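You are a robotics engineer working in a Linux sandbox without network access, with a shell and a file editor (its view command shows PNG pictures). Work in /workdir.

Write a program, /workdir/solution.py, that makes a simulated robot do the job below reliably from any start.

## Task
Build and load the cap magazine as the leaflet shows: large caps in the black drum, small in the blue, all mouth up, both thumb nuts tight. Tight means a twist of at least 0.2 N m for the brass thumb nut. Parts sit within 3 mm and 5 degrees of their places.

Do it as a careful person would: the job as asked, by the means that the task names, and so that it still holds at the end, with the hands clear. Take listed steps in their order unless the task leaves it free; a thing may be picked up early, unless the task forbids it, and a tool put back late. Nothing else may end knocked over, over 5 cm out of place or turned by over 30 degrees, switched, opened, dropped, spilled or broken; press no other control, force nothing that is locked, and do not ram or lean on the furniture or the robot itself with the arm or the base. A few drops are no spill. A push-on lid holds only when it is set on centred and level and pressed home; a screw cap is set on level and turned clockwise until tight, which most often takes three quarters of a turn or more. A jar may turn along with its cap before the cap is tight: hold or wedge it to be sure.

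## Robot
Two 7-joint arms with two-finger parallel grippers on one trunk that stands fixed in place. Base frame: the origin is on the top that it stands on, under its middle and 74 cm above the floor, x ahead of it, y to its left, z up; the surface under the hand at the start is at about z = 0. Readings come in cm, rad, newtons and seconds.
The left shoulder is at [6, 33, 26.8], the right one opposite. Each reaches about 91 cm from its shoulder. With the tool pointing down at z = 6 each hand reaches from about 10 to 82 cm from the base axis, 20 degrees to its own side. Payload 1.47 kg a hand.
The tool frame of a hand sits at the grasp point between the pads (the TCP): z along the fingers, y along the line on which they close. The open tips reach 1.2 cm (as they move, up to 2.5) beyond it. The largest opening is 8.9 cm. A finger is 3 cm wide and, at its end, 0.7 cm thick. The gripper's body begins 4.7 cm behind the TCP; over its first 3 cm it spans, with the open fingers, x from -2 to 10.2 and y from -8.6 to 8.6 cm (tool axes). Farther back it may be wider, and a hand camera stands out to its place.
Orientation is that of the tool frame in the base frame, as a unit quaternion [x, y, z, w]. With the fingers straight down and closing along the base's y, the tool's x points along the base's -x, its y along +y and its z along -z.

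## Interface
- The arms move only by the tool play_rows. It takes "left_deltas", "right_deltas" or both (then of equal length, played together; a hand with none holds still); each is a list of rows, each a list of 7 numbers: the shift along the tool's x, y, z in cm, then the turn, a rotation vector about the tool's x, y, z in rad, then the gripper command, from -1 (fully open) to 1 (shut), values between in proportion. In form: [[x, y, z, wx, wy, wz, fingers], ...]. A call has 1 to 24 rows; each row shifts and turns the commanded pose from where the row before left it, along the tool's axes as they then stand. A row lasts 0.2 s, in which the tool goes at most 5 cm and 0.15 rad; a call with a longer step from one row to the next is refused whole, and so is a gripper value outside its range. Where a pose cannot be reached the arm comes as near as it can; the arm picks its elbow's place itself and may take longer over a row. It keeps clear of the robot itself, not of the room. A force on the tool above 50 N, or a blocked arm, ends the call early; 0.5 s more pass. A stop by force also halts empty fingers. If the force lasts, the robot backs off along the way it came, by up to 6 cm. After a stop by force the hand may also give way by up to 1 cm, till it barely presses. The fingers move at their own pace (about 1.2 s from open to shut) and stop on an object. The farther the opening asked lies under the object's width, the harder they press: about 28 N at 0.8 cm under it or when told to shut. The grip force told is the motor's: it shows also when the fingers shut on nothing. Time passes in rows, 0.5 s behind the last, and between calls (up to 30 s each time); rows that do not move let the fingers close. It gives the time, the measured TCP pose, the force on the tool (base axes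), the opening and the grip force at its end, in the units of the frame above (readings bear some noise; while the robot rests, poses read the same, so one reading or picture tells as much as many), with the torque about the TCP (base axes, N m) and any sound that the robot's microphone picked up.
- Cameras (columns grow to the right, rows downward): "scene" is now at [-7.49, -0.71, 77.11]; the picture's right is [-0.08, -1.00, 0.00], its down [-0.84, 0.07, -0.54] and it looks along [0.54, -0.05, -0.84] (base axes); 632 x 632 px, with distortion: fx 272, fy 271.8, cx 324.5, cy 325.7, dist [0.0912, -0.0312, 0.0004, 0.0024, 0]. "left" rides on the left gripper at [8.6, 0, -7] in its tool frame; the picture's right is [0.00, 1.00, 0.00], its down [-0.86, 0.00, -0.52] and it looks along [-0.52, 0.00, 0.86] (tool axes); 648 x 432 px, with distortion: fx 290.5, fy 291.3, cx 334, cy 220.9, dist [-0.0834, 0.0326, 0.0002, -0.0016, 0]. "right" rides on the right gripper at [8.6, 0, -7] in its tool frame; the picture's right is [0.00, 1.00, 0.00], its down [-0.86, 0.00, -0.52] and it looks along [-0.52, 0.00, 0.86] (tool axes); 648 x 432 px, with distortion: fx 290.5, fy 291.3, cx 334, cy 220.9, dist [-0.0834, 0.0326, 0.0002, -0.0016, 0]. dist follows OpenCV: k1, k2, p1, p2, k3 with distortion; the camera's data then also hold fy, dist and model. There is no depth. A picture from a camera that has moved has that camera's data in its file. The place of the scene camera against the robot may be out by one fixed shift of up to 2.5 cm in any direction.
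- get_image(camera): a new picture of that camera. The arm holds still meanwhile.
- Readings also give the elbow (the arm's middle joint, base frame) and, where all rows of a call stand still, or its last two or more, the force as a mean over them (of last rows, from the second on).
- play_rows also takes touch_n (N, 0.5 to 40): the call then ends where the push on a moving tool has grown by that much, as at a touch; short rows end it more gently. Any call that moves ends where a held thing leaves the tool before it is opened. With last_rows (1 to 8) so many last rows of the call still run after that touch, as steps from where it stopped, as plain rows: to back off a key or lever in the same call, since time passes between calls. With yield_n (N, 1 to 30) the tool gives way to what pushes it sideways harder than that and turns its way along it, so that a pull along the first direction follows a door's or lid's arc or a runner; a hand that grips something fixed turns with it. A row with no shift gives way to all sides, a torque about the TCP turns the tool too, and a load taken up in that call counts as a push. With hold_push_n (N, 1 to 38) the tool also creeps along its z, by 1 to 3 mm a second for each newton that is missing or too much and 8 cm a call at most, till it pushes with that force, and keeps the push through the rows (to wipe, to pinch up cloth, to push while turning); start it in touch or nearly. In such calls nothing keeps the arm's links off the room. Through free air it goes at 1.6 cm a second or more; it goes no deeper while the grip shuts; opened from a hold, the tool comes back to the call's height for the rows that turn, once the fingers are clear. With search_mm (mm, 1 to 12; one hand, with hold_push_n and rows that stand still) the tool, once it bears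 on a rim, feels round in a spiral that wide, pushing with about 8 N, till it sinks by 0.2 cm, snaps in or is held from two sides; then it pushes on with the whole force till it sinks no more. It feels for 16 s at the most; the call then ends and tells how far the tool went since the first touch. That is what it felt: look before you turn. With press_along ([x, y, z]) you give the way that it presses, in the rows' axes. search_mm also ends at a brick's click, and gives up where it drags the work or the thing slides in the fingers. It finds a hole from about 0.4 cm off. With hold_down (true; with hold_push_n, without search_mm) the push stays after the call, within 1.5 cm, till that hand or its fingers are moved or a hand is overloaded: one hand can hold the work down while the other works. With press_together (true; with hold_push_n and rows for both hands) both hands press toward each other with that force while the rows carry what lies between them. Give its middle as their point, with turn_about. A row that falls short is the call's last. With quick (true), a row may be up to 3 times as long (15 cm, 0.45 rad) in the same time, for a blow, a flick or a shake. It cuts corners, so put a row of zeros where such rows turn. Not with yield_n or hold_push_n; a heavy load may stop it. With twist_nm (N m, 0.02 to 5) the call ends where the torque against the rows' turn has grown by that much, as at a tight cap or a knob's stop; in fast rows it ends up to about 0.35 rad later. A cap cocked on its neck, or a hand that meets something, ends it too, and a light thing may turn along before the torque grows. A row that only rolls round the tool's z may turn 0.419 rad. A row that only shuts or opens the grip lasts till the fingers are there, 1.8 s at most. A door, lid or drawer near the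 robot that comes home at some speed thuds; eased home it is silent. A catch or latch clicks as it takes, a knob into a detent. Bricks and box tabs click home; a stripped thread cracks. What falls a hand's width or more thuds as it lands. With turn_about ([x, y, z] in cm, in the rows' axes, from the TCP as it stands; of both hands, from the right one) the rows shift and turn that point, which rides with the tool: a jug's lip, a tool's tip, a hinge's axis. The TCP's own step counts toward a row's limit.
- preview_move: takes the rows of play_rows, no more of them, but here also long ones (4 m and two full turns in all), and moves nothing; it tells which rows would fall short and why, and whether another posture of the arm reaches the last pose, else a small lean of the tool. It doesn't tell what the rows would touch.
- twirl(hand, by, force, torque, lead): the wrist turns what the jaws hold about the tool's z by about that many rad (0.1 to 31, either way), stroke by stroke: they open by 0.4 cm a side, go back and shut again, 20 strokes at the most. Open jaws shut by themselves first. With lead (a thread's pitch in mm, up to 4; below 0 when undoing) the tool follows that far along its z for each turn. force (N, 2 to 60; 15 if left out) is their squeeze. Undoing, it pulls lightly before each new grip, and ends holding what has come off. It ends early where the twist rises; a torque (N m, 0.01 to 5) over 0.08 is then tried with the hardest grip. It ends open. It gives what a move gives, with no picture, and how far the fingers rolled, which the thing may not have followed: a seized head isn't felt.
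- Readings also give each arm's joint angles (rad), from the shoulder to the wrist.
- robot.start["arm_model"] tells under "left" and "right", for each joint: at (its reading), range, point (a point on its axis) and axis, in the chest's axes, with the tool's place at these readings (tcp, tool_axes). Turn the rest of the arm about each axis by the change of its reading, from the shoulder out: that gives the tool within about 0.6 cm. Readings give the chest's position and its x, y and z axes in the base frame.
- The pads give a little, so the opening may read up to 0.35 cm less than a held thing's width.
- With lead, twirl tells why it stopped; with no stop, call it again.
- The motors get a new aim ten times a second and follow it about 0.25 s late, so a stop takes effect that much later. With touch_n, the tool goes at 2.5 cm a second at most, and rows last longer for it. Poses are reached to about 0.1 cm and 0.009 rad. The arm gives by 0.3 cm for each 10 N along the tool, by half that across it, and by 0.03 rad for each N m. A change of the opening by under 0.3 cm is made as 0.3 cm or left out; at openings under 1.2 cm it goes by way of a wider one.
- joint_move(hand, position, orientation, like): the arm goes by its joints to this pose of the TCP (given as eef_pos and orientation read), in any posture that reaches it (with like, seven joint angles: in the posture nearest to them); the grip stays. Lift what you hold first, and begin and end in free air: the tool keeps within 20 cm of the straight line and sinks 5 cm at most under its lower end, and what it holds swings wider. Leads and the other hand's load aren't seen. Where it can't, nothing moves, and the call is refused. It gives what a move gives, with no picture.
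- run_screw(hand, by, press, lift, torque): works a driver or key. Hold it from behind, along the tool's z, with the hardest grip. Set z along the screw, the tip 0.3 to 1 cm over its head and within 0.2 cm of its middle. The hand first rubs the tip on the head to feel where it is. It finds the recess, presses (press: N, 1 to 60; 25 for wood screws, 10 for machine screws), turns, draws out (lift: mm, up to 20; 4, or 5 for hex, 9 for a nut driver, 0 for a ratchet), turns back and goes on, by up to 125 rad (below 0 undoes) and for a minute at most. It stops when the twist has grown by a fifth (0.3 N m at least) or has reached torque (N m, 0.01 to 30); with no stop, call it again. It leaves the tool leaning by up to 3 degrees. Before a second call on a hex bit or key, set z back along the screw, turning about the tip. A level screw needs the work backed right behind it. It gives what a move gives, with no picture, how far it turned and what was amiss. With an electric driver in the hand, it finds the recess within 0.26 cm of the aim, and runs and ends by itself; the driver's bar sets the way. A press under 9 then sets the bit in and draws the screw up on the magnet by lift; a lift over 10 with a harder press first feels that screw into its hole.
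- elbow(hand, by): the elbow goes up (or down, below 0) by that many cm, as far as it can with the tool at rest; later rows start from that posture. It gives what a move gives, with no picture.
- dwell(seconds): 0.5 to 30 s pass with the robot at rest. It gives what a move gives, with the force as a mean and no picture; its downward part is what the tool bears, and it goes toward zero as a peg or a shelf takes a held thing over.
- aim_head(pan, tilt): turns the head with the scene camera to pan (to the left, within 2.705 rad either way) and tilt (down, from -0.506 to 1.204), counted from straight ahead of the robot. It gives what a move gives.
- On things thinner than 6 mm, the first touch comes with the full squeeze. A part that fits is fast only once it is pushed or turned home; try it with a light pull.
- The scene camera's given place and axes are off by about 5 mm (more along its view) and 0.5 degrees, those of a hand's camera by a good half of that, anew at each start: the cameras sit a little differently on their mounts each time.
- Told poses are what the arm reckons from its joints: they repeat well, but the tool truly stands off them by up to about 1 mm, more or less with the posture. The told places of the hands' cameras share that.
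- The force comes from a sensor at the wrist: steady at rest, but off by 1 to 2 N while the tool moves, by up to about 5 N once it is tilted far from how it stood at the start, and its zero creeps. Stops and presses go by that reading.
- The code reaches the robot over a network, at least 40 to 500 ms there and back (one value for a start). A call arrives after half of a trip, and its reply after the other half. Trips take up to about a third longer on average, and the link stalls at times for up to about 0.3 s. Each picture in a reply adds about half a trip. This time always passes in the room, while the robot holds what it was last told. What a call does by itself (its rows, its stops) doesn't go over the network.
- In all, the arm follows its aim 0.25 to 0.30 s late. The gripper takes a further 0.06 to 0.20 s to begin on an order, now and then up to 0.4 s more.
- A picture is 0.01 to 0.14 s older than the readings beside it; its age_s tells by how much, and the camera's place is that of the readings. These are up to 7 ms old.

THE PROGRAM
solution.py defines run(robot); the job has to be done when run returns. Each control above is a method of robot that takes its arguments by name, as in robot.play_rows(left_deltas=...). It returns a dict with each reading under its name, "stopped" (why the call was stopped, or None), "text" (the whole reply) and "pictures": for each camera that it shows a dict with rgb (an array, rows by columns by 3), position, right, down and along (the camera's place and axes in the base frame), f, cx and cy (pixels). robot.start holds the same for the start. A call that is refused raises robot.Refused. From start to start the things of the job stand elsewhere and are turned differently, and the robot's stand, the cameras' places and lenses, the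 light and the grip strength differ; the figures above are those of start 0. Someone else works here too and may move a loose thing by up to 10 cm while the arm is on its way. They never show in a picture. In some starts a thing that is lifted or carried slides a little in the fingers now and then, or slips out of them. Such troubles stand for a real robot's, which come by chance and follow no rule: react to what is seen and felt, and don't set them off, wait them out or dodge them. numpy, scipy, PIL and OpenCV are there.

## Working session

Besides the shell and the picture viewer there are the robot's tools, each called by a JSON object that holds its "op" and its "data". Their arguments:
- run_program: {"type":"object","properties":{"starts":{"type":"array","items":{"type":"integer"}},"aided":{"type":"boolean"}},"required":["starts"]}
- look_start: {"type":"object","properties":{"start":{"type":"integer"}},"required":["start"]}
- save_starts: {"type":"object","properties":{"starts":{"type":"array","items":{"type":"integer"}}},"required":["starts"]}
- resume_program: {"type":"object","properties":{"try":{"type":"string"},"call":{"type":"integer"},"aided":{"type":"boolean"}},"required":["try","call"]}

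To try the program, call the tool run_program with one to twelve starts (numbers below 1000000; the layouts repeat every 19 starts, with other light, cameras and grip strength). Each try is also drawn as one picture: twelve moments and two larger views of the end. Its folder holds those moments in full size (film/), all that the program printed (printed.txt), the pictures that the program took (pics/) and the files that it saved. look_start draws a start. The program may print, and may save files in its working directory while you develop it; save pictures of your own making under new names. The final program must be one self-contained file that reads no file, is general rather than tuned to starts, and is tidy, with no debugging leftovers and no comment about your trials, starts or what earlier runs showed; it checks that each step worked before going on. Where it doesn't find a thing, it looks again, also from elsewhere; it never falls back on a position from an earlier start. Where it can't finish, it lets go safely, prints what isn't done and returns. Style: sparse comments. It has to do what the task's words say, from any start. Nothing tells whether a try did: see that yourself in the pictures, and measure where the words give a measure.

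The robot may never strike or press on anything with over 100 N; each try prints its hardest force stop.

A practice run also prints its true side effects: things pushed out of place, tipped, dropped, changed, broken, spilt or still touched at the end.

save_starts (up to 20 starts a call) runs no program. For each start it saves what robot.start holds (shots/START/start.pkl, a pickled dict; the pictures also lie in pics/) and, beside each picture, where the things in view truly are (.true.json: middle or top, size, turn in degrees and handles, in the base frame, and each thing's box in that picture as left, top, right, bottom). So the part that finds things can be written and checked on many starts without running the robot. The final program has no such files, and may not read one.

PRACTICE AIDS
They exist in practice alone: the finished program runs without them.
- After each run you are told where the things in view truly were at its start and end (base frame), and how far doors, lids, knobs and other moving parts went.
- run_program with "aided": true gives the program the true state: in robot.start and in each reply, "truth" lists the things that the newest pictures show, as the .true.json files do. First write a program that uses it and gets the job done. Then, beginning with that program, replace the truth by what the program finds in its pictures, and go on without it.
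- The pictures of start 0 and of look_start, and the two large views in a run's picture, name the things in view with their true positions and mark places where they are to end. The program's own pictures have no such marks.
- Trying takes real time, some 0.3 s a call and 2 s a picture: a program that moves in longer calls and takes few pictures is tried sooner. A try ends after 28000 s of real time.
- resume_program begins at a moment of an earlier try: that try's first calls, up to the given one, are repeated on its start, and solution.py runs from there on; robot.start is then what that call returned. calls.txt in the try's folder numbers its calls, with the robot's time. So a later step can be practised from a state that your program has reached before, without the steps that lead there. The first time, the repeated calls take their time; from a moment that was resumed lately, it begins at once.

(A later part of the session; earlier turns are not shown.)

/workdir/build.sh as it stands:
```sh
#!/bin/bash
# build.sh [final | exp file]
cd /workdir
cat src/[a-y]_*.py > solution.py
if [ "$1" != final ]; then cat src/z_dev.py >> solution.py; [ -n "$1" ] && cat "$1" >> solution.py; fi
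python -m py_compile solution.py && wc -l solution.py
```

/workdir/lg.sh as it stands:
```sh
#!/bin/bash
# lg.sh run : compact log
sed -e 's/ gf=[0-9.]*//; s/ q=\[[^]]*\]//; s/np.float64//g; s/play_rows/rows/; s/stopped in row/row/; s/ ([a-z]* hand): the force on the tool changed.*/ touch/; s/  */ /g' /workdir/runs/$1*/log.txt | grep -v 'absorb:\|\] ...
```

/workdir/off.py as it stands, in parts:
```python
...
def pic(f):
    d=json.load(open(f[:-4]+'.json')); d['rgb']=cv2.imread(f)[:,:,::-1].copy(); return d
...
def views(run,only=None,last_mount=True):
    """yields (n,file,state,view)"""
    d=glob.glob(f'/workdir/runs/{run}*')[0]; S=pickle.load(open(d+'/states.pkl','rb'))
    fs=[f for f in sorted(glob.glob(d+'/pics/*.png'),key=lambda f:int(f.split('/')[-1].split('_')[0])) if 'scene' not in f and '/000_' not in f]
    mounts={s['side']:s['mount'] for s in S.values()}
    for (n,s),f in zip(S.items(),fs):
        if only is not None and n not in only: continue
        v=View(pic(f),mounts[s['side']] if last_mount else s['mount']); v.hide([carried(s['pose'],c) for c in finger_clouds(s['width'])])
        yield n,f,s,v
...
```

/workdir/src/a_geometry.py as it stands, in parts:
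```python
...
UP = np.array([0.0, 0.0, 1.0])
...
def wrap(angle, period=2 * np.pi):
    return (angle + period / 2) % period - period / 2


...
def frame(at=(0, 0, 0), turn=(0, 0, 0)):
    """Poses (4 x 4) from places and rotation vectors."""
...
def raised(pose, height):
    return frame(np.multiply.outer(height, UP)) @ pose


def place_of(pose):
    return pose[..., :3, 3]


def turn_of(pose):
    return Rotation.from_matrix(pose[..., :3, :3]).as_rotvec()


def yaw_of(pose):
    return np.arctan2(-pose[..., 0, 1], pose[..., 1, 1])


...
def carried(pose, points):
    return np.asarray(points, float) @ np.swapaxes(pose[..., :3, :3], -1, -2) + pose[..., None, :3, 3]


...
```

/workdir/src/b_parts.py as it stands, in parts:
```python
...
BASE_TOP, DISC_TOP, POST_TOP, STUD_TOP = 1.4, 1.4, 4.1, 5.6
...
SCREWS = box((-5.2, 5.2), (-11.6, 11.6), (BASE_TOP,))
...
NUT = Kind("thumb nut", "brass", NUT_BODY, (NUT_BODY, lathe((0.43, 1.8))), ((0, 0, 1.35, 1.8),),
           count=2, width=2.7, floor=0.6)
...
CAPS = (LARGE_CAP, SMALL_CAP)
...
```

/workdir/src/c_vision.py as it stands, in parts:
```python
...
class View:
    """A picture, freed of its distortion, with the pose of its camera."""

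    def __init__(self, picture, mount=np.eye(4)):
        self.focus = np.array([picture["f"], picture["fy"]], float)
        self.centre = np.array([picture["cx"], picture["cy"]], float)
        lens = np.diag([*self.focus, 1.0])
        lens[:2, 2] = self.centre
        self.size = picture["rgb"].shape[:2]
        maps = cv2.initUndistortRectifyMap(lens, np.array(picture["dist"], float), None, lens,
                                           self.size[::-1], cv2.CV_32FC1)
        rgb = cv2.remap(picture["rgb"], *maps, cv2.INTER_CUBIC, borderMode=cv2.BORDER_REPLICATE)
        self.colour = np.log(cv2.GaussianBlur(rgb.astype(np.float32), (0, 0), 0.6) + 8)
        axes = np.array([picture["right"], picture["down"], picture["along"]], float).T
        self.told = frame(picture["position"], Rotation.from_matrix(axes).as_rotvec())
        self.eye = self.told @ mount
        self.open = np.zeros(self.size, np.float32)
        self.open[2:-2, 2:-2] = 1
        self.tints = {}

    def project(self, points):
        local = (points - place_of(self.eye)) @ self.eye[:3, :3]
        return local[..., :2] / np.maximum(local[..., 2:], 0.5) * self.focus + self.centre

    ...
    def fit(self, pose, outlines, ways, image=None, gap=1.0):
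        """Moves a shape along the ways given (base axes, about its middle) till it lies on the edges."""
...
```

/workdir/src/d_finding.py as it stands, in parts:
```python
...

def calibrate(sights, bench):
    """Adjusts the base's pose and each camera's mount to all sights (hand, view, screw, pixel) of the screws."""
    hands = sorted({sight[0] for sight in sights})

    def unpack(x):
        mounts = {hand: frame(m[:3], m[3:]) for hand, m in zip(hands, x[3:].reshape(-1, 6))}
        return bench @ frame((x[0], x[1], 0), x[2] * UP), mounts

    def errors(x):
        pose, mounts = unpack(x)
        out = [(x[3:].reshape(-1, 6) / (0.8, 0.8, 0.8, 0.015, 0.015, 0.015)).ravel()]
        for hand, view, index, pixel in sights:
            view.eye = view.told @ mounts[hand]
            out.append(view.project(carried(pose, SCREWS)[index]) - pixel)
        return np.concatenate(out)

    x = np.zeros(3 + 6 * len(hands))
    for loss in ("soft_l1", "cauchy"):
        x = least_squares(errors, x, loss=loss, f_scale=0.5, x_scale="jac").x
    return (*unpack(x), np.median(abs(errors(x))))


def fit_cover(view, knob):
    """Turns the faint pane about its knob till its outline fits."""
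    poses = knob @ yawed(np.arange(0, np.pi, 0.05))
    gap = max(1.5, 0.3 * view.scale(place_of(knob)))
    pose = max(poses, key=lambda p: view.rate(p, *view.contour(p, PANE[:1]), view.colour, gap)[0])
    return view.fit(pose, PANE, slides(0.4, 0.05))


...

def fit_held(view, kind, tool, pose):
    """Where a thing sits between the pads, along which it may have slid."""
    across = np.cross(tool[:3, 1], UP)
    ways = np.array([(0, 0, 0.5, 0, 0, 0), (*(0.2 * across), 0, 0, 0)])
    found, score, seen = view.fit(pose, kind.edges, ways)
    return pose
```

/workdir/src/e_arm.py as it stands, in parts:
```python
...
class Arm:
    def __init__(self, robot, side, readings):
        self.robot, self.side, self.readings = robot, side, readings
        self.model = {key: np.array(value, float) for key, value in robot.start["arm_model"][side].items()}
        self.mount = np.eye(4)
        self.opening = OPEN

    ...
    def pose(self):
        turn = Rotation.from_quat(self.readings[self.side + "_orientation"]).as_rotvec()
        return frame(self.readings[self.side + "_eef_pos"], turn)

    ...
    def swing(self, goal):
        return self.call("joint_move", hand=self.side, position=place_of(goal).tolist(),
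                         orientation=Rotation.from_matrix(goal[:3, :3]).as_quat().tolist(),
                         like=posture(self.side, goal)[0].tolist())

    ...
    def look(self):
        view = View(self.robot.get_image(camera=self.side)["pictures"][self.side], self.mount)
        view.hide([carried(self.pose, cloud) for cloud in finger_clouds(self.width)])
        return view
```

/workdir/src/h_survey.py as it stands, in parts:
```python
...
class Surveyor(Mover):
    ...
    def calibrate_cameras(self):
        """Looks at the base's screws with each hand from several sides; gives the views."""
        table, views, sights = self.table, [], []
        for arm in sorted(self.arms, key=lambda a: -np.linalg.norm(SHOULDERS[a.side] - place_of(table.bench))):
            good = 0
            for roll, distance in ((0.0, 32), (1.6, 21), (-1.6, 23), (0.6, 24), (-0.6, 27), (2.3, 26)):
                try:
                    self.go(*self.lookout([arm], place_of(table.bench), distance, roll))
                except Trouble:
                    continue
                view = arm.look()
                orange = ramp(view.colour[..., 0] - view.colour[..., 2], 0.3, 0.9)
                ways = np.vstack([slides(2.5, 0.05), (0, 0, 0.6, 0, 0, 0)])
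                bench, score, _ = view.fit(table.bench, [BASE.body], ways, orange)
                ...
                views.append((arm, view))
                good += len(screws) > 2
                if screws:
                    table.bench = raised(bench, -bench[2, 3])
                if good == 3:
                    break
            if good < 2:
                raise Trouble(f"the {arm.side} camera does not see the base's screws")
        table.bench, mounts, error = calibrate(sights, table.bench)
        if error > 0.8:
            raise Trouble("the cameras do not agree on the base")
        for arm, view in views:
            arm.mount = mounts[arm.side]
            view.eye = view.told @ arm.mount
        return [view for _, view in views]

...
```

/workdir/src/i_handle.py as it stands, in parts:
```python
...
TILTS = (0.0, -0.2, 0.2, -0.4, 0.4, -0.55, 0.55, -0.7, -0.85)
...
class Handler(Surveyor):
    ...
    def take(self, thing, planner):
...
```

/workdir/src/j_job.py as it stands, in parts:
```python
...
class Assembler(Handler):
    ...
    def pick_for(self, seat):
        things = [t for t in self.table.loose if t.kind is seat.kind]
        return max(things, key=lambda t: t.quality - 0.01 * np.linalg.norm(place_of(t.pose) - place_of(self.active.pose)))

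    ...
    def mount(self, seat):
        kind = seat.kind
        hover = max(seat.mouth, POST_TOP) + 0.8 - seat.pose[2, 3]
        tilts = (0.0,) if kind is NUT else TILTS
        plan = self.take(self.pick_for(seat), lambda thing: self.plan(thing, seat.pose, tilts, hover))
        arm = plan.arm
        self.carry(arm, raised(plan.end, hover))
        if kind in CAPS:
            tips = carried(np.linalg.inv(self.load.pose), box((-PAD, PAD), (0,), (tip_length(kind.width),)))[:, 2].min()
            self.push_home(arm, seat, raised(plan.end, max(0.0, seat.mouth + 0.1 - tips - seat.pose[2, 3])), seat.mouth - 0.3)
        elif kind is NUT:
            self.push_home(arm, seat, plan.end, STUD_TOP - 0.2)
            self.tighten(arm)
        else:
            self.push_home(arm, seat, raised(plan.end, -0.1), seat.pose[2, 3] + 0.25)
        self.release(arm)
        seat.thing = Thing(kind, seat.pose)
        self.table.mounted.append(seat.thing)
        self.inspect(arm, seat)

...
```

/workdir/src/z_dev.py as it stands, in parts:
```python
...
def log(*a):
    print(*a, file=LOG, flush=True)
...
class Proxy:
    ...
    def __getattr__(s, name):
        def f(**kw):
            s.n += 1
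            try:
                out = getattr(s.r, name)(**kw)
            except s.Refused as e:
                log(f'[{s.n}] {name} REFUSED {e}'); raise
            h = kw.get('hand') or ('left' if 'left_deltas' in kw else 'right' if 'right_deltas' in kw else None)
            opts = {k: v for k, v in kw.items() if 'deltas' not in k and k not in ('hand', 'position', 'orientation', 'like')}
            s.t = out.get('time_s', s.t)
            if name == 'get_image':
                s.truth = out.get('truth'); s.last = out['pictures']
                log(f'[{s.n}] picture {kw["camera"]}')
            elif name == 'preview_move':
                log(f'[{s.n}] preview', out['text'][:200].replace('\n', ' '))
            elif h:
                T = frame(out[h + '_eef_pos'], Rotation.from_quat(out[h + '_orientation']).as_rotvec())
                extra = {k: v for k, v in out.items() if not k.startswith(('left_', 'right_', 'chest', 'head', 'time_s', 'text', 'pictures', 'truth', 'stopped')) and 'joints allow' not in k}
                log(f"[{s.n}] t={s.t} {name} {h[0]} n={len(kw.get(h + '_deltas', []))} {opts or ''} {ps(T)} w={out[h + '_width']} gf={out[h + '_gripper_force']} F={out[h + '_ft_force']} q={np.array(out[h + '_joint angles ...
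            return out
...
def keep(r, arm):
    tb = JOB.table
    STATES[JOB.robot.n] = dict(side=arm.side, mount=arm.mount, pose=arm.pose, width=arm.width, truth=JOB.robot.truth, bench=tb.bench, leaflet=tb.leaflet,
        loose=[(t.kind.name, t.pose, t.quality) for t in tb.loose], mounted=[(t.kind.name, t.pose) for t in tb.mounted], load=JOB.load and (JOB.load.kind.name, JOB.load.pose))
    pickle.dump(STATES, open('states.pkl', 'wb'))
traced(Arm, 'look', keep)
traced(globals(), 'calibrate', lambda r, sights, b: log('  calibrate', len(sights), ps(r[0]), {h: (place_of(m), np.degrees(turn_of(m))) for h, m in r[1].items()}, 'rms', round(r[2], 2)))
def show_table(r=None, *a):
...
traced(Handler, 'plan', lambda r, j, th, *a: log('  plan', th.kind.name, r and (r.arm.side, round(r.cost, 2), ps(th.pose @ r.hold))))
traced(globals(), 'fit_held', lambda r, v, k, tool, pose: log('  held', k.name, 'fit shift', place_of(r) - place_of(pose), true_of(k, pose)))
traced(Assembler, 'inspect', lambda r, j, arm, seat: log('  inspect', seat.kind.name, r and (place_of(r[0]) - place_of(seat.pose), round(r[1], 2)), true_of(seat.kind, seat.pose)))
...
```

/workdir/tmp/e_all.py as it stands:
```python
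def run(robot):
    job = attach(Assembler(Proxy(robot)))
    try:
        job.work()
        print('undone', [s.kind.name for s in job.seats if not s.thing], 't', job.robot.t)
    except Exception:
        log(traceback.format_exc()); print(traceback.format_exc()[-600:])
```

View /workdir/tmp/a.png

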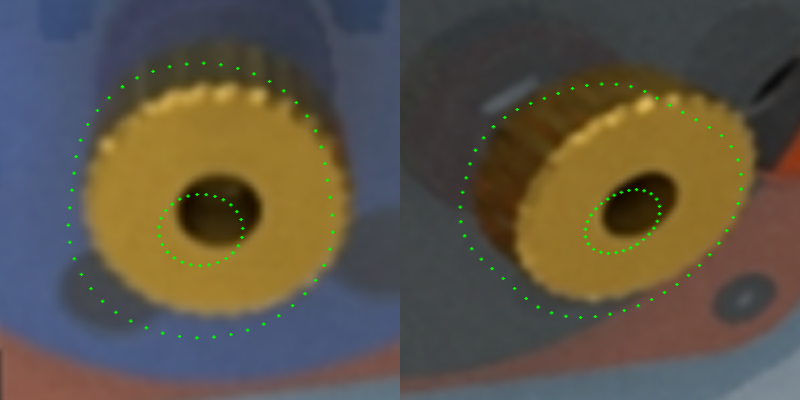

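```bash
cd /workdir && cat > sub.py <<'EOF'
import os; os.chdir('/workdir')
def sub(f,a,b,cnt=1):
    f='src/'+[x for x in os.listdir('src') if x.startswith(f+'_')][0] if len(f)==1 else f
    s=open(f).read(); assert a in s,(f,a); open(f,'w').write(s.replace(a,b,cnt))
def cut(f,a,b,new):
    """replace from the start of a up to the start of b"""
    f='src/'+[x for x in os.listdir('src') if x.startswith(f+'_')][0] if len(f)==1 else f
    s=open(f).read(); i=s.index(a); j=s.index(b,i+1) if b else len(s); open(f,'w').write(s[:i]+new+s[j:])
EOF
python - <<'EOF'
from sub import *
cut('d','def calibrate(','def fit_cover','''def calibrate(sights, bench):
    """Adjusts the base's pose, and each hand's offset and camera mount, to sights (hand, view, screw, pixel)."""
    hands = sorted({sight[0] for sight in sights})

    def unpack(x):
        fixes = {hand: (frame((*m[6:], 0)), frame(m[:3], m[3:6])) for hand, m in zip(hands, x[3:].reshape(-1, 8))}
        return bench @ frame((x[0], x[1], 0), x[2] * UP), fixes

    def errors(x):
        pose, fixes = unpack(x)
        out = [(x[3:].reshape(-1, 8) / (0.8, 0.8, 0.8, 0.015, 0.015, 0.015, 0.3, 0.3)).ravel()]
        for hand, view, index, pixel in sights:
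            view.correct(*fixes[hand])
            out.append(view.project(carried(pose, SCREWS)[index]) - pixel)
        return np.concatenate(out)

    x = np.zeros(3 + 8 * len(hands))
    for loss in ("soft_l1", "cauchy"):
        x = least_squares(errors, x, loss=loss, f_scale=0.7, x_scale="jac").x
    return (*unpack(x), np.median(abs(errors(x))))


''')
sub('c','def __init__(self, picture, mount=np.eye(4)):','def __init__(self, picture):')
sub('c','''        self.told = frame(picture["position"], Rotation.from_matrix(axes).as_rotvec())
        self.eye = self.told @ mount
''','''        self.eye = self.told = frame(picture["position"], Rotation.from_matrix(axes).as_rotvec())
''')
sub('c','''    def project(self, points):''','''    def correct(self, offset, mount):
        self.eye = offset @ self.told @ mount

    def project(self, points):''')
sub('e','        self.mount = np.eye(4)\n','        self.offset = self.mount = np.eye(4)\n')
sub('e','return frame(self.readings[self.side + "_eef_pos"], turn)','return self.offset @ frame(self.readings[self.side + "_eef_pos"], turn)')
sub('e','position=place_of(goal).tolist(),','position=(place_of(goal) - place_of(self.offset)).tolist(),')
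sub('e','''[self.side], self.mount)
''','''[self.side])
        view.correct(self.offset, self.mount)
''')
sub('h','''        table.bench, mounts, error''','''        table.bench, fixes, error''')
sub('h','''            arm.mount = mounts[arm.side]
            view.eye = view.told @ arm.mount
''','''            arm.offset, arm.mount = fixes[arm.side]
            view.correct(arm.offset, arm.mount)
''')
sub('h','((0.0, 32), (1.6, 21), (-1.6, 23), (0.6, 24), (-0.6, 27), (2.3, 26))','((2.2, 27), (0.0, 22), (-2.2, 30), (-1.1, 24), (1.1, 24), (0.0, 32))')
sub('z',"{h: (place_of(m), np.degrees(turn_of(m))) for h, m in r[1].items()}","{h: (place_of(o), place_of(m), np.degrees(turn_of(m))) for h, (o, m) in r[1].items()}")
sub('z',"mount=arm.mount,","mount=arm.mount, offset=arm.offset,")
sub('off.py',"mounts={s['side']:s['mount'] for s in S.values()}","mounts={s['side']:(s.get('offset',np.eye(4)),s['mount']) for s in S.values()}")
sub('off.py',"v=View(pic(f),mounts[s['side']] if last_mount else s['mount']);","v=View(pic(f)); v.correct(*(mounts[s['side']] if last_mount else (s.get('offset',np.eye(4)),s['mount'])));")
cut('d','def fit_held',None,'''def fit_held(view, kind, tool, pose):
    """Where a thing sits between the pads, in which it may have slid or turned."""
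    ways = np.array([(0, 0, 0.5, 0, 0, 0)] + [(0, 0, 0, 0, 0, 0.08)] * (kind.period > 0))
    found, score, seen = view.fit(pose, kind.edges, ways)
    return found if score > 0.35 else pose
''')
sub('j','''        hover = max(seat.mouth, POST_TOP) + 0.8 - seat.pose[2, 3]
        tilts = (0.0,) if kind is NUT else TILTS
        plan = self.take(self.pick_for(seat), lambda thing: self.plan(thing, seat.pose, tilts, hover))
''','''        goal = raised(seat.pose, max(0.0, seat.mouth + 0.2 - kind.floor - seat.pose[2, 3]) * (kind in CAPS))
        hover = max(seat.mouth, POST_TOP) + 0.8 - goal[2, 3]
        tilts = (0.0,) if kind is NUT else TILTS
        plan = self.take(self.pick_for(seat), lambda thing: self.plan(thing, goal, tilts, hover))
''')
sub('j','''raised(plan.end, max(0.0, seat.mouth + 0.1 - tips - seat.pose[2, 3])), seat.mouth - 0.3)''','''raised(plan.end, max(seat.mouth + 0.1 - tips, seat.pose[2, 3]) - goal[2, 3]), seat.mouth - 0.3)''')
sub('z',"log('  held', k.name, 'fit shift', place_of(r) - place_of(pose),","log('  held', k.name, 'fit shift', place_of(r) - place_of(pose), round(np.degrees(wrap(yaw_of(r) - yaw_of(pose))), 1),")
sub('z',"opts = {k: v for k, v in kw.items() if 'deltas' not in k and k not in ('hand',","opts = {k: v for k, v in kw.items() if 'deltas' not in k and k not in ('press_along', 'hand',")
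open('tmp/e_fast.py','w').write('Assembler.tighten = lambda s, arm: None\n'+open('tmp/e_all.py').read())
EOF
./build.sh tmp/e_fast.py
```

```text
1320 solution.py
```

{"op": "run_program", "data": {"starts": [8], "aided": true}}

```text
start 8: the program ran to its end; ended at 622 s after 312 calls; force stops 0; side effects: none; picture: runs/010_start8/film.png
truly, at the start (base frame, cm): black drum middle [29.5, 19.1, 1.3], turned 121.0 degrees; large weld cap middle [44.6, -10.7, 1.0], turned -9.0 degrees; large weld cap middle [44.6, 11.2, 1.0], turned 166.0 degrees; large weld cap middle [58.1, -17.4, 1.0], turned 80.0 degrees; large weld cap middle [52.9, -12.6, 1.0], turned -16.0 degrees; large weld cap middle [41.2, 5.2, 1.0], turned -168.0 degrees; large weld cap middle [31.7, -22.2, 1.0], turned -127.0 degrees; blue drum middle [80.1, 10.0, 1.3], turned -159.0 degrees; small weld cap middle [51.6, -7.3, 0.8], turned -94.0 degrees; small weld cap middle [76.6, -20.3, 0.8], turned -81.0 degrees; small weld cap middle [66.1, -11.9, 0.8], turned -3.0 degrees; small weld cap middle [71.3, -14.1, 0.8], turned 52.0 degrees; small weld cap middle [73.8, -21.3, 0.8], turned 0.0 degrees; small weld cap middle [60.9, -13.6, 0.8], turned 10.0 degrees; clear cover middle [59.0, 12.3, 1.6], turned -4.0 degrees; brass thumb nut middle [66.1, -18.6, 0.9], turned -38.0 degrees
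truly, at the end (base frame, cm): black drum middle [52.4, 0.0, 2.7], turned 60.0 degrees; large weld cap middle [54.1, -3.1, 2.7], turned 8.0 degrees; large weld cap middle [56.0, 0.0, 2.7], turned 150.0 degrees; large weld cap middle [50.5, -3.1, 2.7], turned 96.0 degrees; large weld cap middle [50.6, 3.1, 2.7], turned -2.0 degrees; large weld cap middle [54.2, 3.1, 2.7], turned -170.0 degrees; large weld cap middle [48.8, 0.1, 2.7], turned -95.0 degrees; blue drum middle [63.6, 0.0, 2.7], turned -119.0 degrees; small weld cap middle [61.7, 3.1, 2.7], turned 13.0 degrees; small weld cap middle [61.8, -3.2, 2.7], turned 69.0 degrees; small weld cap middle [60.0, -0.1, 2.7], turned 33.0 degrees; clear cover middle [59.0, 12.3, 1.6], turned -4.0 degrees; brass thumb nut middle [52.4, 0.0, 6.2], turned -23.0 degrees; brass thumb nut middle [63.6, 0.0, 6.2], turned -84.0 degrees; leaflet middle [62.1, 33.5, 13.3], turned 8.0 degrees
undone ['small cap', 'small cap', 'small cap', 'cover'] t 621.9
```

```bash
cd /workdir; ./lg.sh 010_start8 200 | grep -v '^\[.*rows [lr] n=[0-9]* \[\|^ plan\|^ [a-z]* [a-z]* \[' | head -150
```

```text
[2] t=4.3 joint_move l n=0 [31.97 33.06 39.01] yaw 180.0 tilt 0.3 w=8.88 F=[0.4, -0.2, -0.2] 
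[4] t=8.9 joint_move r n=0 [ 32. -32.95 38.99] yaw -179.9 tilt 0.2 w=8.88 F=[0.0, 0.4, 0.0] 
[6] t=11.5 joint_move r n=0 [ 17.79 -56.15 39.01] yaw 116.9 tilt 0.4 w=8.88 F=[-0.4, -0.5, 0.1] 
[7] t=15.0 joint_move l n=0 [59.73 -3.39 17.22] yaw -104.9 tilt 20.0 w=8.88 F=[0.1, 0.7, 0.3] 
[9] t=18.7 joint_move l n=0 [55.11 1.45 12.26] yaw 150.1 tilt 20.1 w=8.88 F=[0.9, -0.4, 0.0] 
[11] t=22.8 joint_move l n=0 [59.78 1.21 20.17] yaw 30.1 tilt 19.9 w=8.88 F=[0.3, -0.1, 0.0] 
[13] t=25.6 joint_move l n=0 [57.27 2.83 14.29] yaw 105.3 tilt 19.9 w=8.88 F=[0.4, -0.6, 0.3] 
[15] t=28.5 joint_move l n=0 [32.02 33.05 39.06] yaw 179.9 tilt 0.5 w=8.88 F=[0.4, 0.0, -0.3] 
[18] t=37.9 joint_move r n=0 [55.86 -1.57 12.3 ] yaw -150.0 tilt 20.0 w=8.88 F=[-0.1, 0.4, -0.1] 
[20] t=42.0 joint_move r n=0 [59.66 -0.68 20.23] yaw -30.0 tilt 20.2 w=8.88 F=[-0.3, 0.1, 0.3] 
[22] t=45.3 joint_move r n=0 [56.89 -3.08 14.24] yaw -105.0 tilt 20.1 w=8.88 F=[-0.1, 0.4, 0.1] 
 calibrate 25 [57.98 -0. 0. ] yaw 89.7 tilt 0.0 {'left': (array([ 0.04, -0.01, 0. ]), array([ 0.12, -0.14, 0.05]), array([-0.12, -0.08, 0.1 ])), 'right': (array([-0.04, 0.01, 0. ]), array([ 0.41, 0.09
[24] t=52.5 joint_move r n=0 [ 67.16 -33.28 23.19] yaw -134.8 tilt 20.1 w=8.88 F=[0.1, 0.5, 0.0] 
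[26] t=55.7 joint_move r n=0 [ 37.11 -27.32 23.18] yaw -134.9 tilt 20.2 w=8.88 F=[-0.1, 0.5, -0.2] 
[28] t=59.5 joint_move r n=0 [82.95 -8.63 22.03] yaw -150.1 tilt 34.5 w=8.88 F=[0.1, 0.4, 0.0] 
[30] t=63.7 joint_move r n=0 [31.92 17.19 23.15] yaw -104.9 tilt 20.1 w=8.88 F=[-0.2, 0.4, 0.0] 
 leaflet [24.42 -5.35 -0. ] yaw 8.1 tilt 0.0
 cover [59.06 12.22 0. ] yaw 85.1 tilt 0.0 0.58
=== mount black drum [52.38 0.03 1.4 ] yaw 89.7 tilt 0.0
[33] t=68.5 joint_move r n=0 [29.53 19.3 8.18] yaw -90.0 tilt 0.0 w=3.56 F=[0.2, 0.3, 0.2] 
 TROUBLE in examine: the black drum is not where it was
 TROUBLE in mount: the black drum is not where it was
=== mount black drum [52.38 0.03 1.4 ] yaw 89.7 tilt 0.0
 TROUBLE in examine: the black drum is not where it was
 TROUBLE in mount: the black drum is not where it was
=== mount black drum [52.38 0.03 1.4 ] yaw 89.7 tilt 0.0
 examine black drum [28.83 25.35 0. ] yaw -29.4 tilt 0.0 0.4 moved 0.3 TRUE black drum d=[-0.13 0.05 0. ] dyaw 0.4 tilt 0
[48] t=100.7 rows r n=4 {'touch_n': 5} [28.86 25.33 3.94] yaw -104.4 tilt 0.1 w=3.53 F=[0.0, 0.3, 0.3] 
 held black drum fit shift [0. 0. 0.02] -0.5 TRUE black drum d=[ 0.02 -0.02 0.03] dyaw 0.2 tilt 0
[53] t=109.9 rows r n=1 {'touch_n': 5} [52.43 0.01 9.93] yaw -165.1 tilt 0.2 w=2.6 F=[-0.2, 0.2, -1.3] 
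[54] t=114.3 rows r n=19 {'touch_n': 5} [52.43 0.02 5.38] yaw -164.6 tilt 0.2 w=2.6 F=[-1.4, -0.9, 2.4] 
 inspect black drum (array([ 0.07, -0.09, 0. ]), 0.73) TRUE black drum d=[ 0.02 -0.03 0. ] dyaw 0.3 tilt 0
=== mount blue drum [63.58 -0.03 1.4 ] yaw 89.7 tilt 0.0
[60] t=128.8 joint_move l n=0 [80.09 9.98 8.59] yaw 165.0 tilt 22.9 w=3.53 F=[1.0, -0.6, 0.2] 
 examine blue drum [80.12 9.92 0. ] yaw -8.9 tilt 0.0 0.64 moved 0.1 TRUE blue drum d=[-0.02 0.08 0. ] dyaw -0.1 tilt 0
[63] t=133.1 rows l n=4 {'touch_n': 5} [80. 9.96 4.43] yaw 171.2 tilt 22.9 w=3.53 F=[0.6, -0.6, -0.1] 
 held blue drum fit shift [ 0. -0. 0.02] -0.9 TRUE blue drum d=[-0.03 -0.03 -0.01] dyaw 0.3 tilt 0
[68] t=139.7 rows l n=1 {'touch_n': 5} [63.51 -0.13 10.36] yaw -149.5 tilt 22.9 w=2.6 F=[0.6, -0.3, -0.9] 
[69] t=144.1 rows l n=19 {'touch_n': 5} [63.48 -0.01 5.85] yaw -149.5 tilt 23.1 w=2.6 F=[3.3, -0.5, 1.4] 
 inspect blue drum (array([0.03, 0.01, 0. ]), 0.76) TRUE blue drum d=[0.02 0.03 0. ] dyaw 1.3 tilt 0
=== mount large cap [55.98 0.01 1.8 ] yaw -0.3 tilt 0.0
[74] t=151.9 joint_move l n=0 [44.66 11.29 7.24] yaw -135.1 tilt 0.1 w=2.52 F=[0.9, -0.4, -0.2] 
 examine large cap [44.71 11.19 0. ] yaw -0.0 tilt 0.0 0.76 moved 0.09 TRUE large weld cap d=[-0.11 0.01 0. ] dyaw 0.0 tilt 0
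[77] t=156.9 rows l n=5 {'touch_n': 5} [44.67 11.2 3.11] yaw -135.1 tilt 0.1 w=2.52 F=[0.7, -0.4, 0.2] 
 held large cap fit shift [ 0. 0. -0.02] 0.0 TRUE large weld cap d=[-0.02 0.01 -0.05] dyaw 0.0 tilt 0
[82] t=163.2 rows l n=2 {'touch_n': 5} [55.91 0.07 6.21] yaw -149.7 tilt 0.4 w=1.57 F=[1.0, -0.5, -0.1] 
[83] t=164.6 rows l n=4 {'touch_n': 5} [55.94 -0.03 5.42] yaw -150.0 tilt 0.1 w=1.57 F=[0.6, -0.3, 0.0] 
 inspect large cap (array([ 0.07, -0.1 , 0. ]), 0.75) TRUE large weld cap d=[ 0.02 -0.01 -0.1 ] dyaw 0.0 tilt 0
=== mount large cap [54.19 3.14 1.8 ] yaw 59.7 tilt 0.0
[88] t=171.8 joint_move l n=0 [41.17 5.29 10.05] yaw -150.0 tilt 0.1 w=2.55 F=[0.9, 0.0, 0.3] 
 examine large cap [41.21 5.23 0. ] yaw -0.0 tilt 0.0 0.79 moved 0.05 TRUE large weld cap d=[-0.01 -0.03 0. ] dyaw 0.0 tilt 0
[92] t=177.6 rows l n=5 {'touch_n': 5} [41.16 5.22 3.12] yaw -150.0 tilt 0.3 w=2.55 F=[0.8, -0.4, 0.1] 
 held large cap fit shift [0. 0. 0.09] 0.0 TRUE large weld cap d=[-0.09 0.02 0.07] dyaw 0.0 tilt 1
[97] t=183.8 rows l n=2 {'touch_n': 5} [54.12 3.14 6.15] yaw -150.2 tilt 0.3 w=1.57 F=[0.8, -0.2, 0.0] 
[98] t=185.1 rows l n=3 {'touch_n': 5} [54.1 3.16 5.44] yaw -150.5 tilt 0.7 w=1.57 F=[0.8, -0.4, 0.6] 
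 inspect large cap (array([ 0.01, -0.12, 0. ]), 0.76) TRUE large weld cap d=[ 0.01 -0.04 -0.1 ] dyaw 0.0 tilt 0
=== mount large cap [54.16 -3.1 1.8 ] yaw -60.3 tilt 0.0
[103] t=192.8 joint_move l n=0 [ 44.47 -10.66 10.08] yaw 135.1 tilt 0.3 w=2.6 F=[1.0, -0.1, -0.1] 
 examine large cap [ 44.64 -10.71 0. ] yaw -0.0 tilt 0.0 0.8 moved 0.11 TRUE large weld cap d=[-0.04 0.01 0. ] dyaw 0.0 tilt 0
[107] t=198.6 rows l n=5 {'touch_n': 5} [ 44.63 -10.75 3.04] yaw 135.2 tilt 0.2 w=2.6 F=[0.6, -0.2, 0.3] 
 held large cap fit shift [0. 0. 0.02] 0.0 TRUE large weld cap d=[0.02 0.03 0.01] dyaw 0.0 tilt 0
[112] t=204.2 rows l n=2 {'touch_n': 5} [54.1 -3.1 6.07] yaw 149.7 tilt 0.1 w=1.57 F=[1.0, -0.3, 0.1] 
[113] t=205.5 rows l n=3 {'touch_n': 5} [54.23 -3.14 5.42] yaw 150.2 tilt 0.5 w=1.57 F=[0.8, 0.0, 0.4] 
 inspect large cap (array([ 0.04, -0.07, 0. ]), 0.76) TRUE large weld cap d=[ 0.04 -0. -0.1 ] dyaw 0.0 tilt 0
=== mount large cap [50.59 3.15 1.8 ] yaw 119.7 tilt 0.0
 examine large cap [ 52.89 -12.61 0. ] yaw -0.0 tilt 0.0 0.81 moved 0.03 TRUE large weld cap d=[0.01 0.01 0. ] dyaw 0.0 tilt 0
[120] t=216.6 rows l n=5 {'touch_n': 5} [ 52.79 -12.51 2.94] yaw 135.1 tilt 0.3 w=2.6 F=[1.0, 0.2, 0.2] 
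 held large cap fit shift [ 0. 0. -0.07] 0.0 TRUE large weld cap d=[-0.03 0.02 -0.13] dyaw 0.0 tilt 0
[125] t=223.3 rows l n=2 {'touch_n': 5} [50.44 3.22 6.01] yaw 150.3 tilt 0.2 w=1.57 F=[0.4, 0.0, 0.2] 
[126] t=224.5 rows l n=3 {'touch_n': 5} [50.51 3.18 5.42] yaw 149.7 tilt 0.5 w=1.57 F=[0.9, 0.3, 1.0] 
 inspect large cap (array([ 0.01, -0.08, 0. ]), 0.74) TRUE large weld cap d=[ 0.01 -0.05 -0.1 ] dyaw 0.0 tilt 0
=== mount large cap [50.56 -3.08 1.8 ] yaw -120.3 tilt 0.0
[131] t=233.2 joint_move l n=0 [ 57.81 -17.24 10.19] yaw 150.1 tilt 11.4 w=2.55 F=[0.9, -0.3, -0.1] 
 examine large cap [ 58.1 -17.42 0. ] yaw -0.0 tilt 0.0 0.79 moved 0.08 TRUE large weld cap d=[0. 0.02 0. ] dyaw 0.0 tilt 0
[135] t=239.8 rows l n=5 {'touch_n': 5} [ 57.79 -17.29 3.33] yaw 150.0 tilt 11.7 w=2.55 F=[0.7, -0.1, 0.3] 
 held large cap fit shift [ 0. 0. -0.05] 0.0 TRUE large weld cap d=[-0.1 -0. 0.01] dyaw 0.0 tilt 0
[140] t=245.8 rows l n=2 {'touch_n': 5} [50.3 -3.07 6.55] yaw 164.7 tilt 11.4 w=1.57 F=[1.0, 0.2, -0.2] 
[141] t=247.3 rows l n=4 {'touch_n': 5} [50.29 -3.04 5.67] yaw 165.2 tilt 11.5 w=1.57 F=[1.6, -0.2, 1.2] 
 inspect large cap (array([ 0.12, -0.15, 0. ]), 0.77) TRUE large weld cap d=[ 0.04 -0.02 -0.1 ] dyaw 0.0 tilt 0
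=== mount large cap [48.78 0.05 1.8 ] yaw 179.7 tilt 0.0
[145] t=254.1 joint_move l n=0 [ 31.73 -22.03 7.29] yaw 150.1 tilt 0.2 w=2.6 F=[0.7, 0.1, 0.2] 
 examine large cap [ 31.7 -22.27 0. ] yaw -0.0 tilt 0.0 0.81 moved 0.14 TRUE large weld cap d=[0. 0.07 0. ] dyaw 0.0 tilt 0
[149] t=260.5 rows l n=5 {'touch_n': 5} [ 31.63 -22.28 3.15] yaw 150.1 tilt 0.3 w=2.6 F=[0.7, 0.2, 0.3] 
 held large cap fit shift [0. 0. 0.02] 0.0 TRUE large weld cap d=[-0.11 0.03 -0.02] dyaw 0.0 tilt 0
[154] t=267.3 rows l n=2 {'touch_n': 5} [48.72 -0.04 6.23] yaw 179.8 tilt 0.2 w=1.57 F=[0.4, 0.0, 0.0] 
[155] t=268.8 rows l n=4 {'touch_n': 5} [48.73 0.08 5.43] yaw 179.8 tilt 0.6 w=1.57 F=[1.5, 0.2, 0.2] 
 inspect large cap (array([-0.08, 0. , 0. ]), 0.71) TRUE large weld cap d=[ 0.02 0.05 -0.1 ] dyaw 0.0 tilt 0
=== mount small cap [59.98 -0.01 1.8 ] yaw 179.7 tilt 0.0
[160] t=277.1 joint_move l n=0 [ 60.7 -13.55 10.11] yaw 165.2 tilt 11.2 w=2.27 F=[0.4, 0.2, 0.2] 
 examine small cap [ 60.99 -13.7 0. ] yaw -0.0 tilt 0.0 0.82 moved 0.09 TRUE small weld cap d=[-0.09 0.1 0. ] dyaw 0.0 tilt 0
[164] t=283.2 rows l n=4 {'touch_n': 5} [ 60.71 -13.62 3.24] yaw 165.2 tilt 11.4 w=2.27 F=[1.2, 0.2, 0.3] 
 held small cap fit shift [0. 0. 0.07] 0.0 TRUE small weld cap d=[-0.11 0.04 0.01] dyaw 0.0 tilt 1
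[169] t=289.6 rows l n=2 {'touch_n': 5} [59.63 0.05 6.31] yaw 179.9 tilt 11.6 w=1.23 F=[0.8, -0.2, -0.1] 
[170] t=291.6 rows l n=3 {'touch_n': 5} [59.7 0.1 5.69] yaw 180.0 tilt 11.1 w=1.23 F=[0.6, 0.0, 0.3] 
[171] t=308.9 rows l n=1 {'hold_push_n': 8, 'search_mm': 4} [59.26 0.26 5.55] yaw 179.8 tilt 11.7 w=1.23 F=[-0.3, -0.9, 10.0] {'the left tool went since the first touch': [-0.5, 0.21, -0.09]}
 inspect small cap (array([-0.1, 0.1, 0. ]), 0.8) TRUE small weld cap d=[0.02 0.11 0.2 ] dyaw 0.0 tilt 12
=== mount small cap [61.79 3.1 1.8 ] yaw 119.7 tilt 0.0
[175] t=315.7 joint_move l n=0 [31.97 33. 39.06] yaw 179.9 tilt 0.5 w=2.27 F=[0.7, 0.1, 0.3] 
 examine small cap [ 66.13 -11.99 0. ] yaw -0.0 tilt 0.0 0.76 moved 0.01 TRUE small weld cap d=[-0.03 0.09 0. ] dyaw 0.0 tilt 0
[179] t=326.3 rows r n=4 {'touch_n': 5} [ 66.17 -12.1 3.02] yaw -105.2 tilt 0.2 w=2.24 F=[-0.1, -0.1, -0.1] 
 held small cap fit shift [ 0. 0. -0.09] 0.0 TRUE small weld cap d=[0.08 0.05 0.06] dyaw 0.0 tilt 1
[184] t=333.7 rows r n=2 {'touch_n': 5} [61.83 3.12 6.18] yaw -90.4 tilt 0.3 w=1.29 F=[-0.2, -0.2, -0.2] 
[185] t=335.3 rows r n=4 {'touch_n': 5} [61.83 2.99 5.42] yaw -90.4 tilt 0.3 w=1.29 F=[-0.1, -0.1, -0.3] 
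 inspect small cap (array([ 0.09, -0.06, 0. ]), 0.83) TRUE small weld cap d=[0.01 0. 0.1 ] dyaw 0.0 tilt 0
=== mount small cap [61.76 -3.14 1.8 ] yaw -120.3 tilt 0.0
[190] t=343.1 joint_move r n=0 [ 71.32 -14.15 11.44] yaw -104.7 tilt 0.2 w=2.21 F=[0.1, 0.0, -0.2] 
 examine small cap [ 71.11 -13.85 0. ] yaw -0.0 tilt 0.0 0.65 moved 0.35 TRUE small weld cap d=[ 0.19 -0.25 0. ] dyaw 0.0 tilt 0
[194] t=349.9 rows r n=4 {'touch_n': 5} [ 71.1 -13.84 2.93] yaw -104.8 tilt 0.2 w=2.21 F=[-0.1, -0.2, 0.0] 
 held small cap fit shift [0. 0. 0.] 0.0 TRUE small weld cap d=[-0.04 -0.16 0.03] dyaw 0.0 tilt 0
[199] t=355.9 rows r n=2 {'touch_n': 5} [61.83 -3.02 6.06] yaw -89.8 tilt 0.6 w=1.29 F=[-0.3, -0.2, 0.1] 
[200] t=357.1 rows r n=3 {'touch_n': 5} [61.77 -3.03 5.51] yaw -90.2 tilt 0.3 w=1.29 F=[-0.4, 1.8, 2.1] 
[201] t=374.3 rows r n=1 {'hold_push_n': 8, 'search_mm': 4} [61.99 -2.83 5.36] yaw -86.8 tilt 1.1 w=1.29 F=[-8.6, 0.5, 7.8] {'the right tool went since the first touch': [0.24, 0.17, 0.03]}
 inspect small cap (array([ 0.17, -0.06, 0. ]), 0.79) TRUE small weld cap d=[0.04 0.04 0.2 ] dyaw 0.0 tilt 8
=== mount small cap [65.39 3.08 1.8 ] yaw 59.7 tilt 0.0
[205] t=380.7 joint_move r n=0 [ 76.07 -20.02 7.43] yaw -135.1 tilt 11.6 w=2.27 F=[-0.4, 0.0, -0.5] 
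 examine small cap [ 76.68 -20.37 0. ] yaw -0.0 tilt 0.0 0.64 moved 0.65 TRUE small weld cap d=[-0.08 0.07 0. ] dyaw 0.0 tilt 0
[208] t=385.0 rows r n=5 {'touch_n': 5} [ 76.55 -20.45 3.2 ] yaw -149.6 tilt 11.1 w=2.27 F=[-0.4, -0.1, 0.0] 
 held small cap fit shift [0. 0. 0.1] 0.0 TRUE small weld cap d=[-0.08 -0.01 0.03] dyaw 0.0 tilt 0
[213] t=392.2 rows r n=2 {'touch_n': 5} [65.31 2.9 6.18] yaw -134.8 tilt 11.1 w=1.29 F=[-0.3, -0.3, -0.4] 
[214] t=393.4 rows r n=3 {'touch_n': 5} [65.31 2.91 5.69] yaw -134.8 tilt 11.1 w=1.29 F=[-0.3, 0.1, 0.1] 
[215] t=410.3 rows r n=1 {'hold_push_n': 8, 'search_mm': 4} [64.76 2.22 5.66] yaw -135.4 tilt 12.4 w=1.23 F=[6.9, 5.9, 8.0] {'the right tool went since the first touch': [-0.59, -0.73, 0.11]}
 TROUBLE in mount: the small cap does not go into its place
=== mount small cap [65.39 3.08 1.8 ] yaw 59.7 tilt 0.0
[219] t=417.9 joint_move r n=0 [ 73.77 -21.42 10.35] yaw -150.0 tilt 0.3 w=2.21 F=[-0.3, -0.4, 0.1] 
 examine small cap [ 73.78 -21.27 0. ] yaw -0.0 tilt 0.0 0.8 moved 0.08 TRUE small weld cap d=[ 0.02 -0.03 0. ] dyaw 0.0 tilt 0
[223] t=424.9 rows r n=5 {'touch_n': 5} [ 73.59 -21.33 2.75] yaw -149.9 tilt 0.2 w=2.21 F=[-0.4, 0.0, 0.2] 
 held small cap fit shift [0. 0. 0.04] 0.0 TRUE small weld cap d=[-0.01 -0.03 -0.02] dyaw 0.0 tilt 1
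[228] t=433.2 rows r n=2 {'touch_n': 5} [65.29 2.89 6.12] yaw -135.1 tilt 0.3 w=1.29 F=[-0.2, -0.3, 1.0] STOP row 2 touch
[229] t=434.5 rows r n=3 {'touch_n': 5} [65.28 2.97 6.09] yaw -135.1 tilt 0.6 w=1.29 F=[-0.5, 0.0, 0.9] STOP row 3 touch
[230] t=451.8 rows r n=1 {'hold_push_n': 8, 'search_mm': 4} [65.22 3.15 5.99] yaw -133.8 tilt 0.6 w=1.29 F=[-0.4, 1.4, 6.0] {'the right tool went since the first touch': [-0.12, 0.22, -0.08]}
 TROUBLE in mount: the small cap does not go into its place
=== mount small cap [65.39 3.08 1.8 ] yaw 59.7 tilt 0.0
[234] t=462.8 joint_move r n=0 [51.73 -6.57 10.98] yaw 90.3 tilt 39.9 w=2.27 F=[0.0, 0.0, 0.4] 
 examine small cap [51.56 -7.3 0. ] yaw -0.0 tilt 0.0 0.51 moved 0.16 TRUE small weld cap d=[ 0.04 -0. 0. ] dyaw 0.0 tilt 0
[238] t=468.3 rows r n=4 {'touch_n': 5} [51.71 -6.95 3.46] yaw 89.7 tilt 31.5 w=2.27 F=[-0.5, -0.2, 0.1] 
 held small cap fit shift [ 0. 0. -0.63] 0.0 TRUE small weld cap d=[0.01 0.05 0. ] dyaw 0.0 tilt 1
[243] t=475.7 rows r n=2 {'touch_n': 5} [65.2 3.41 8.17] yaw 134.4 tilt 31.4 w=1.23 F=[-0.1, 0.2, 0.6] STOP row 2 touch
[244] t=477.1 rows r n=10 {'touch_n': 5} [65.3 3.38 8.17] yaw 134.3 tilt 31.4 w=1.23 F=[0.0, 0.3, 0.7] STOP row 4 touch
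[245] t=494.3 rows r n=1 {'hold_push_n': 8, 'search_mm': 4} [65.26 3.46 8.02] yaw 135.6 tilt 31.8 w=1.23 F=[0.4, -0.3, 7.8] {'the right tool went since the first touch': [-0.04, 0.12, -0.11]}
 TROUBLE in mount: the small cap does not go into its place
[249] t=502.4 joint_move r n=0 [63.48 9.99 23.12] yaw -179.9 tilt 20.0 w=8.79 F=[0.2, 0.1, 0.2] 
[251] t=505.8 joint_move r n=0 [63.67 -7.44 23.17] yaw 165.1 tilt 20.2 w=8.79 F=[0.1, 0.2, 0.0] 
[255] t=515.6 joint_move l n=0 [82.71 27.31 21.93] yaw -149.9 tilt 34.5 w=8.85 F=[0.5, 0.6, -0.5] 
[257] t=520.3 joint_move l n=0 [ 19.25 -18.51 23.16] yaw 120.0 tilt 20.4 w=8.85 F=[1.1, 0.4, -1.0] 
[261] t=531.4 joint_move l n=0 [ 8.79 -10.43 22. ] yaw 30.0 tilt 34.3 w=8.85 F=[0.0, 0.9, -0.8] {'hardest press of base, trunk or arm so far': '35 N', 'stops so far': 1}
[263] t=536.7 joint_move l n=0 [31.96 33.07 39.02] yaw 179.9 tilt 0.3 w=8.85 F=[0.6, 0.7, 0.0] {'hardest press of base, trunk or arm so far': '35 N', 'stops so far': 1}
[265] t=541.1 joint_move r n=0 [ 3.9 -47.21 39.1 ] yaw 75.0 tilt 0.1 w=8.79 F=[-0.2, -0.2, 0.0] {'hardest press of base, trunk or arm so far': '35 N', 'stops so far': 1}
=== mount cover [57.98 -0. 4.1 ] yaw 89.7 tilt 0.0
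 TROUBLE in examine: the cover is not where it was
 TROUBLE in mount: the cover is not where it was
```

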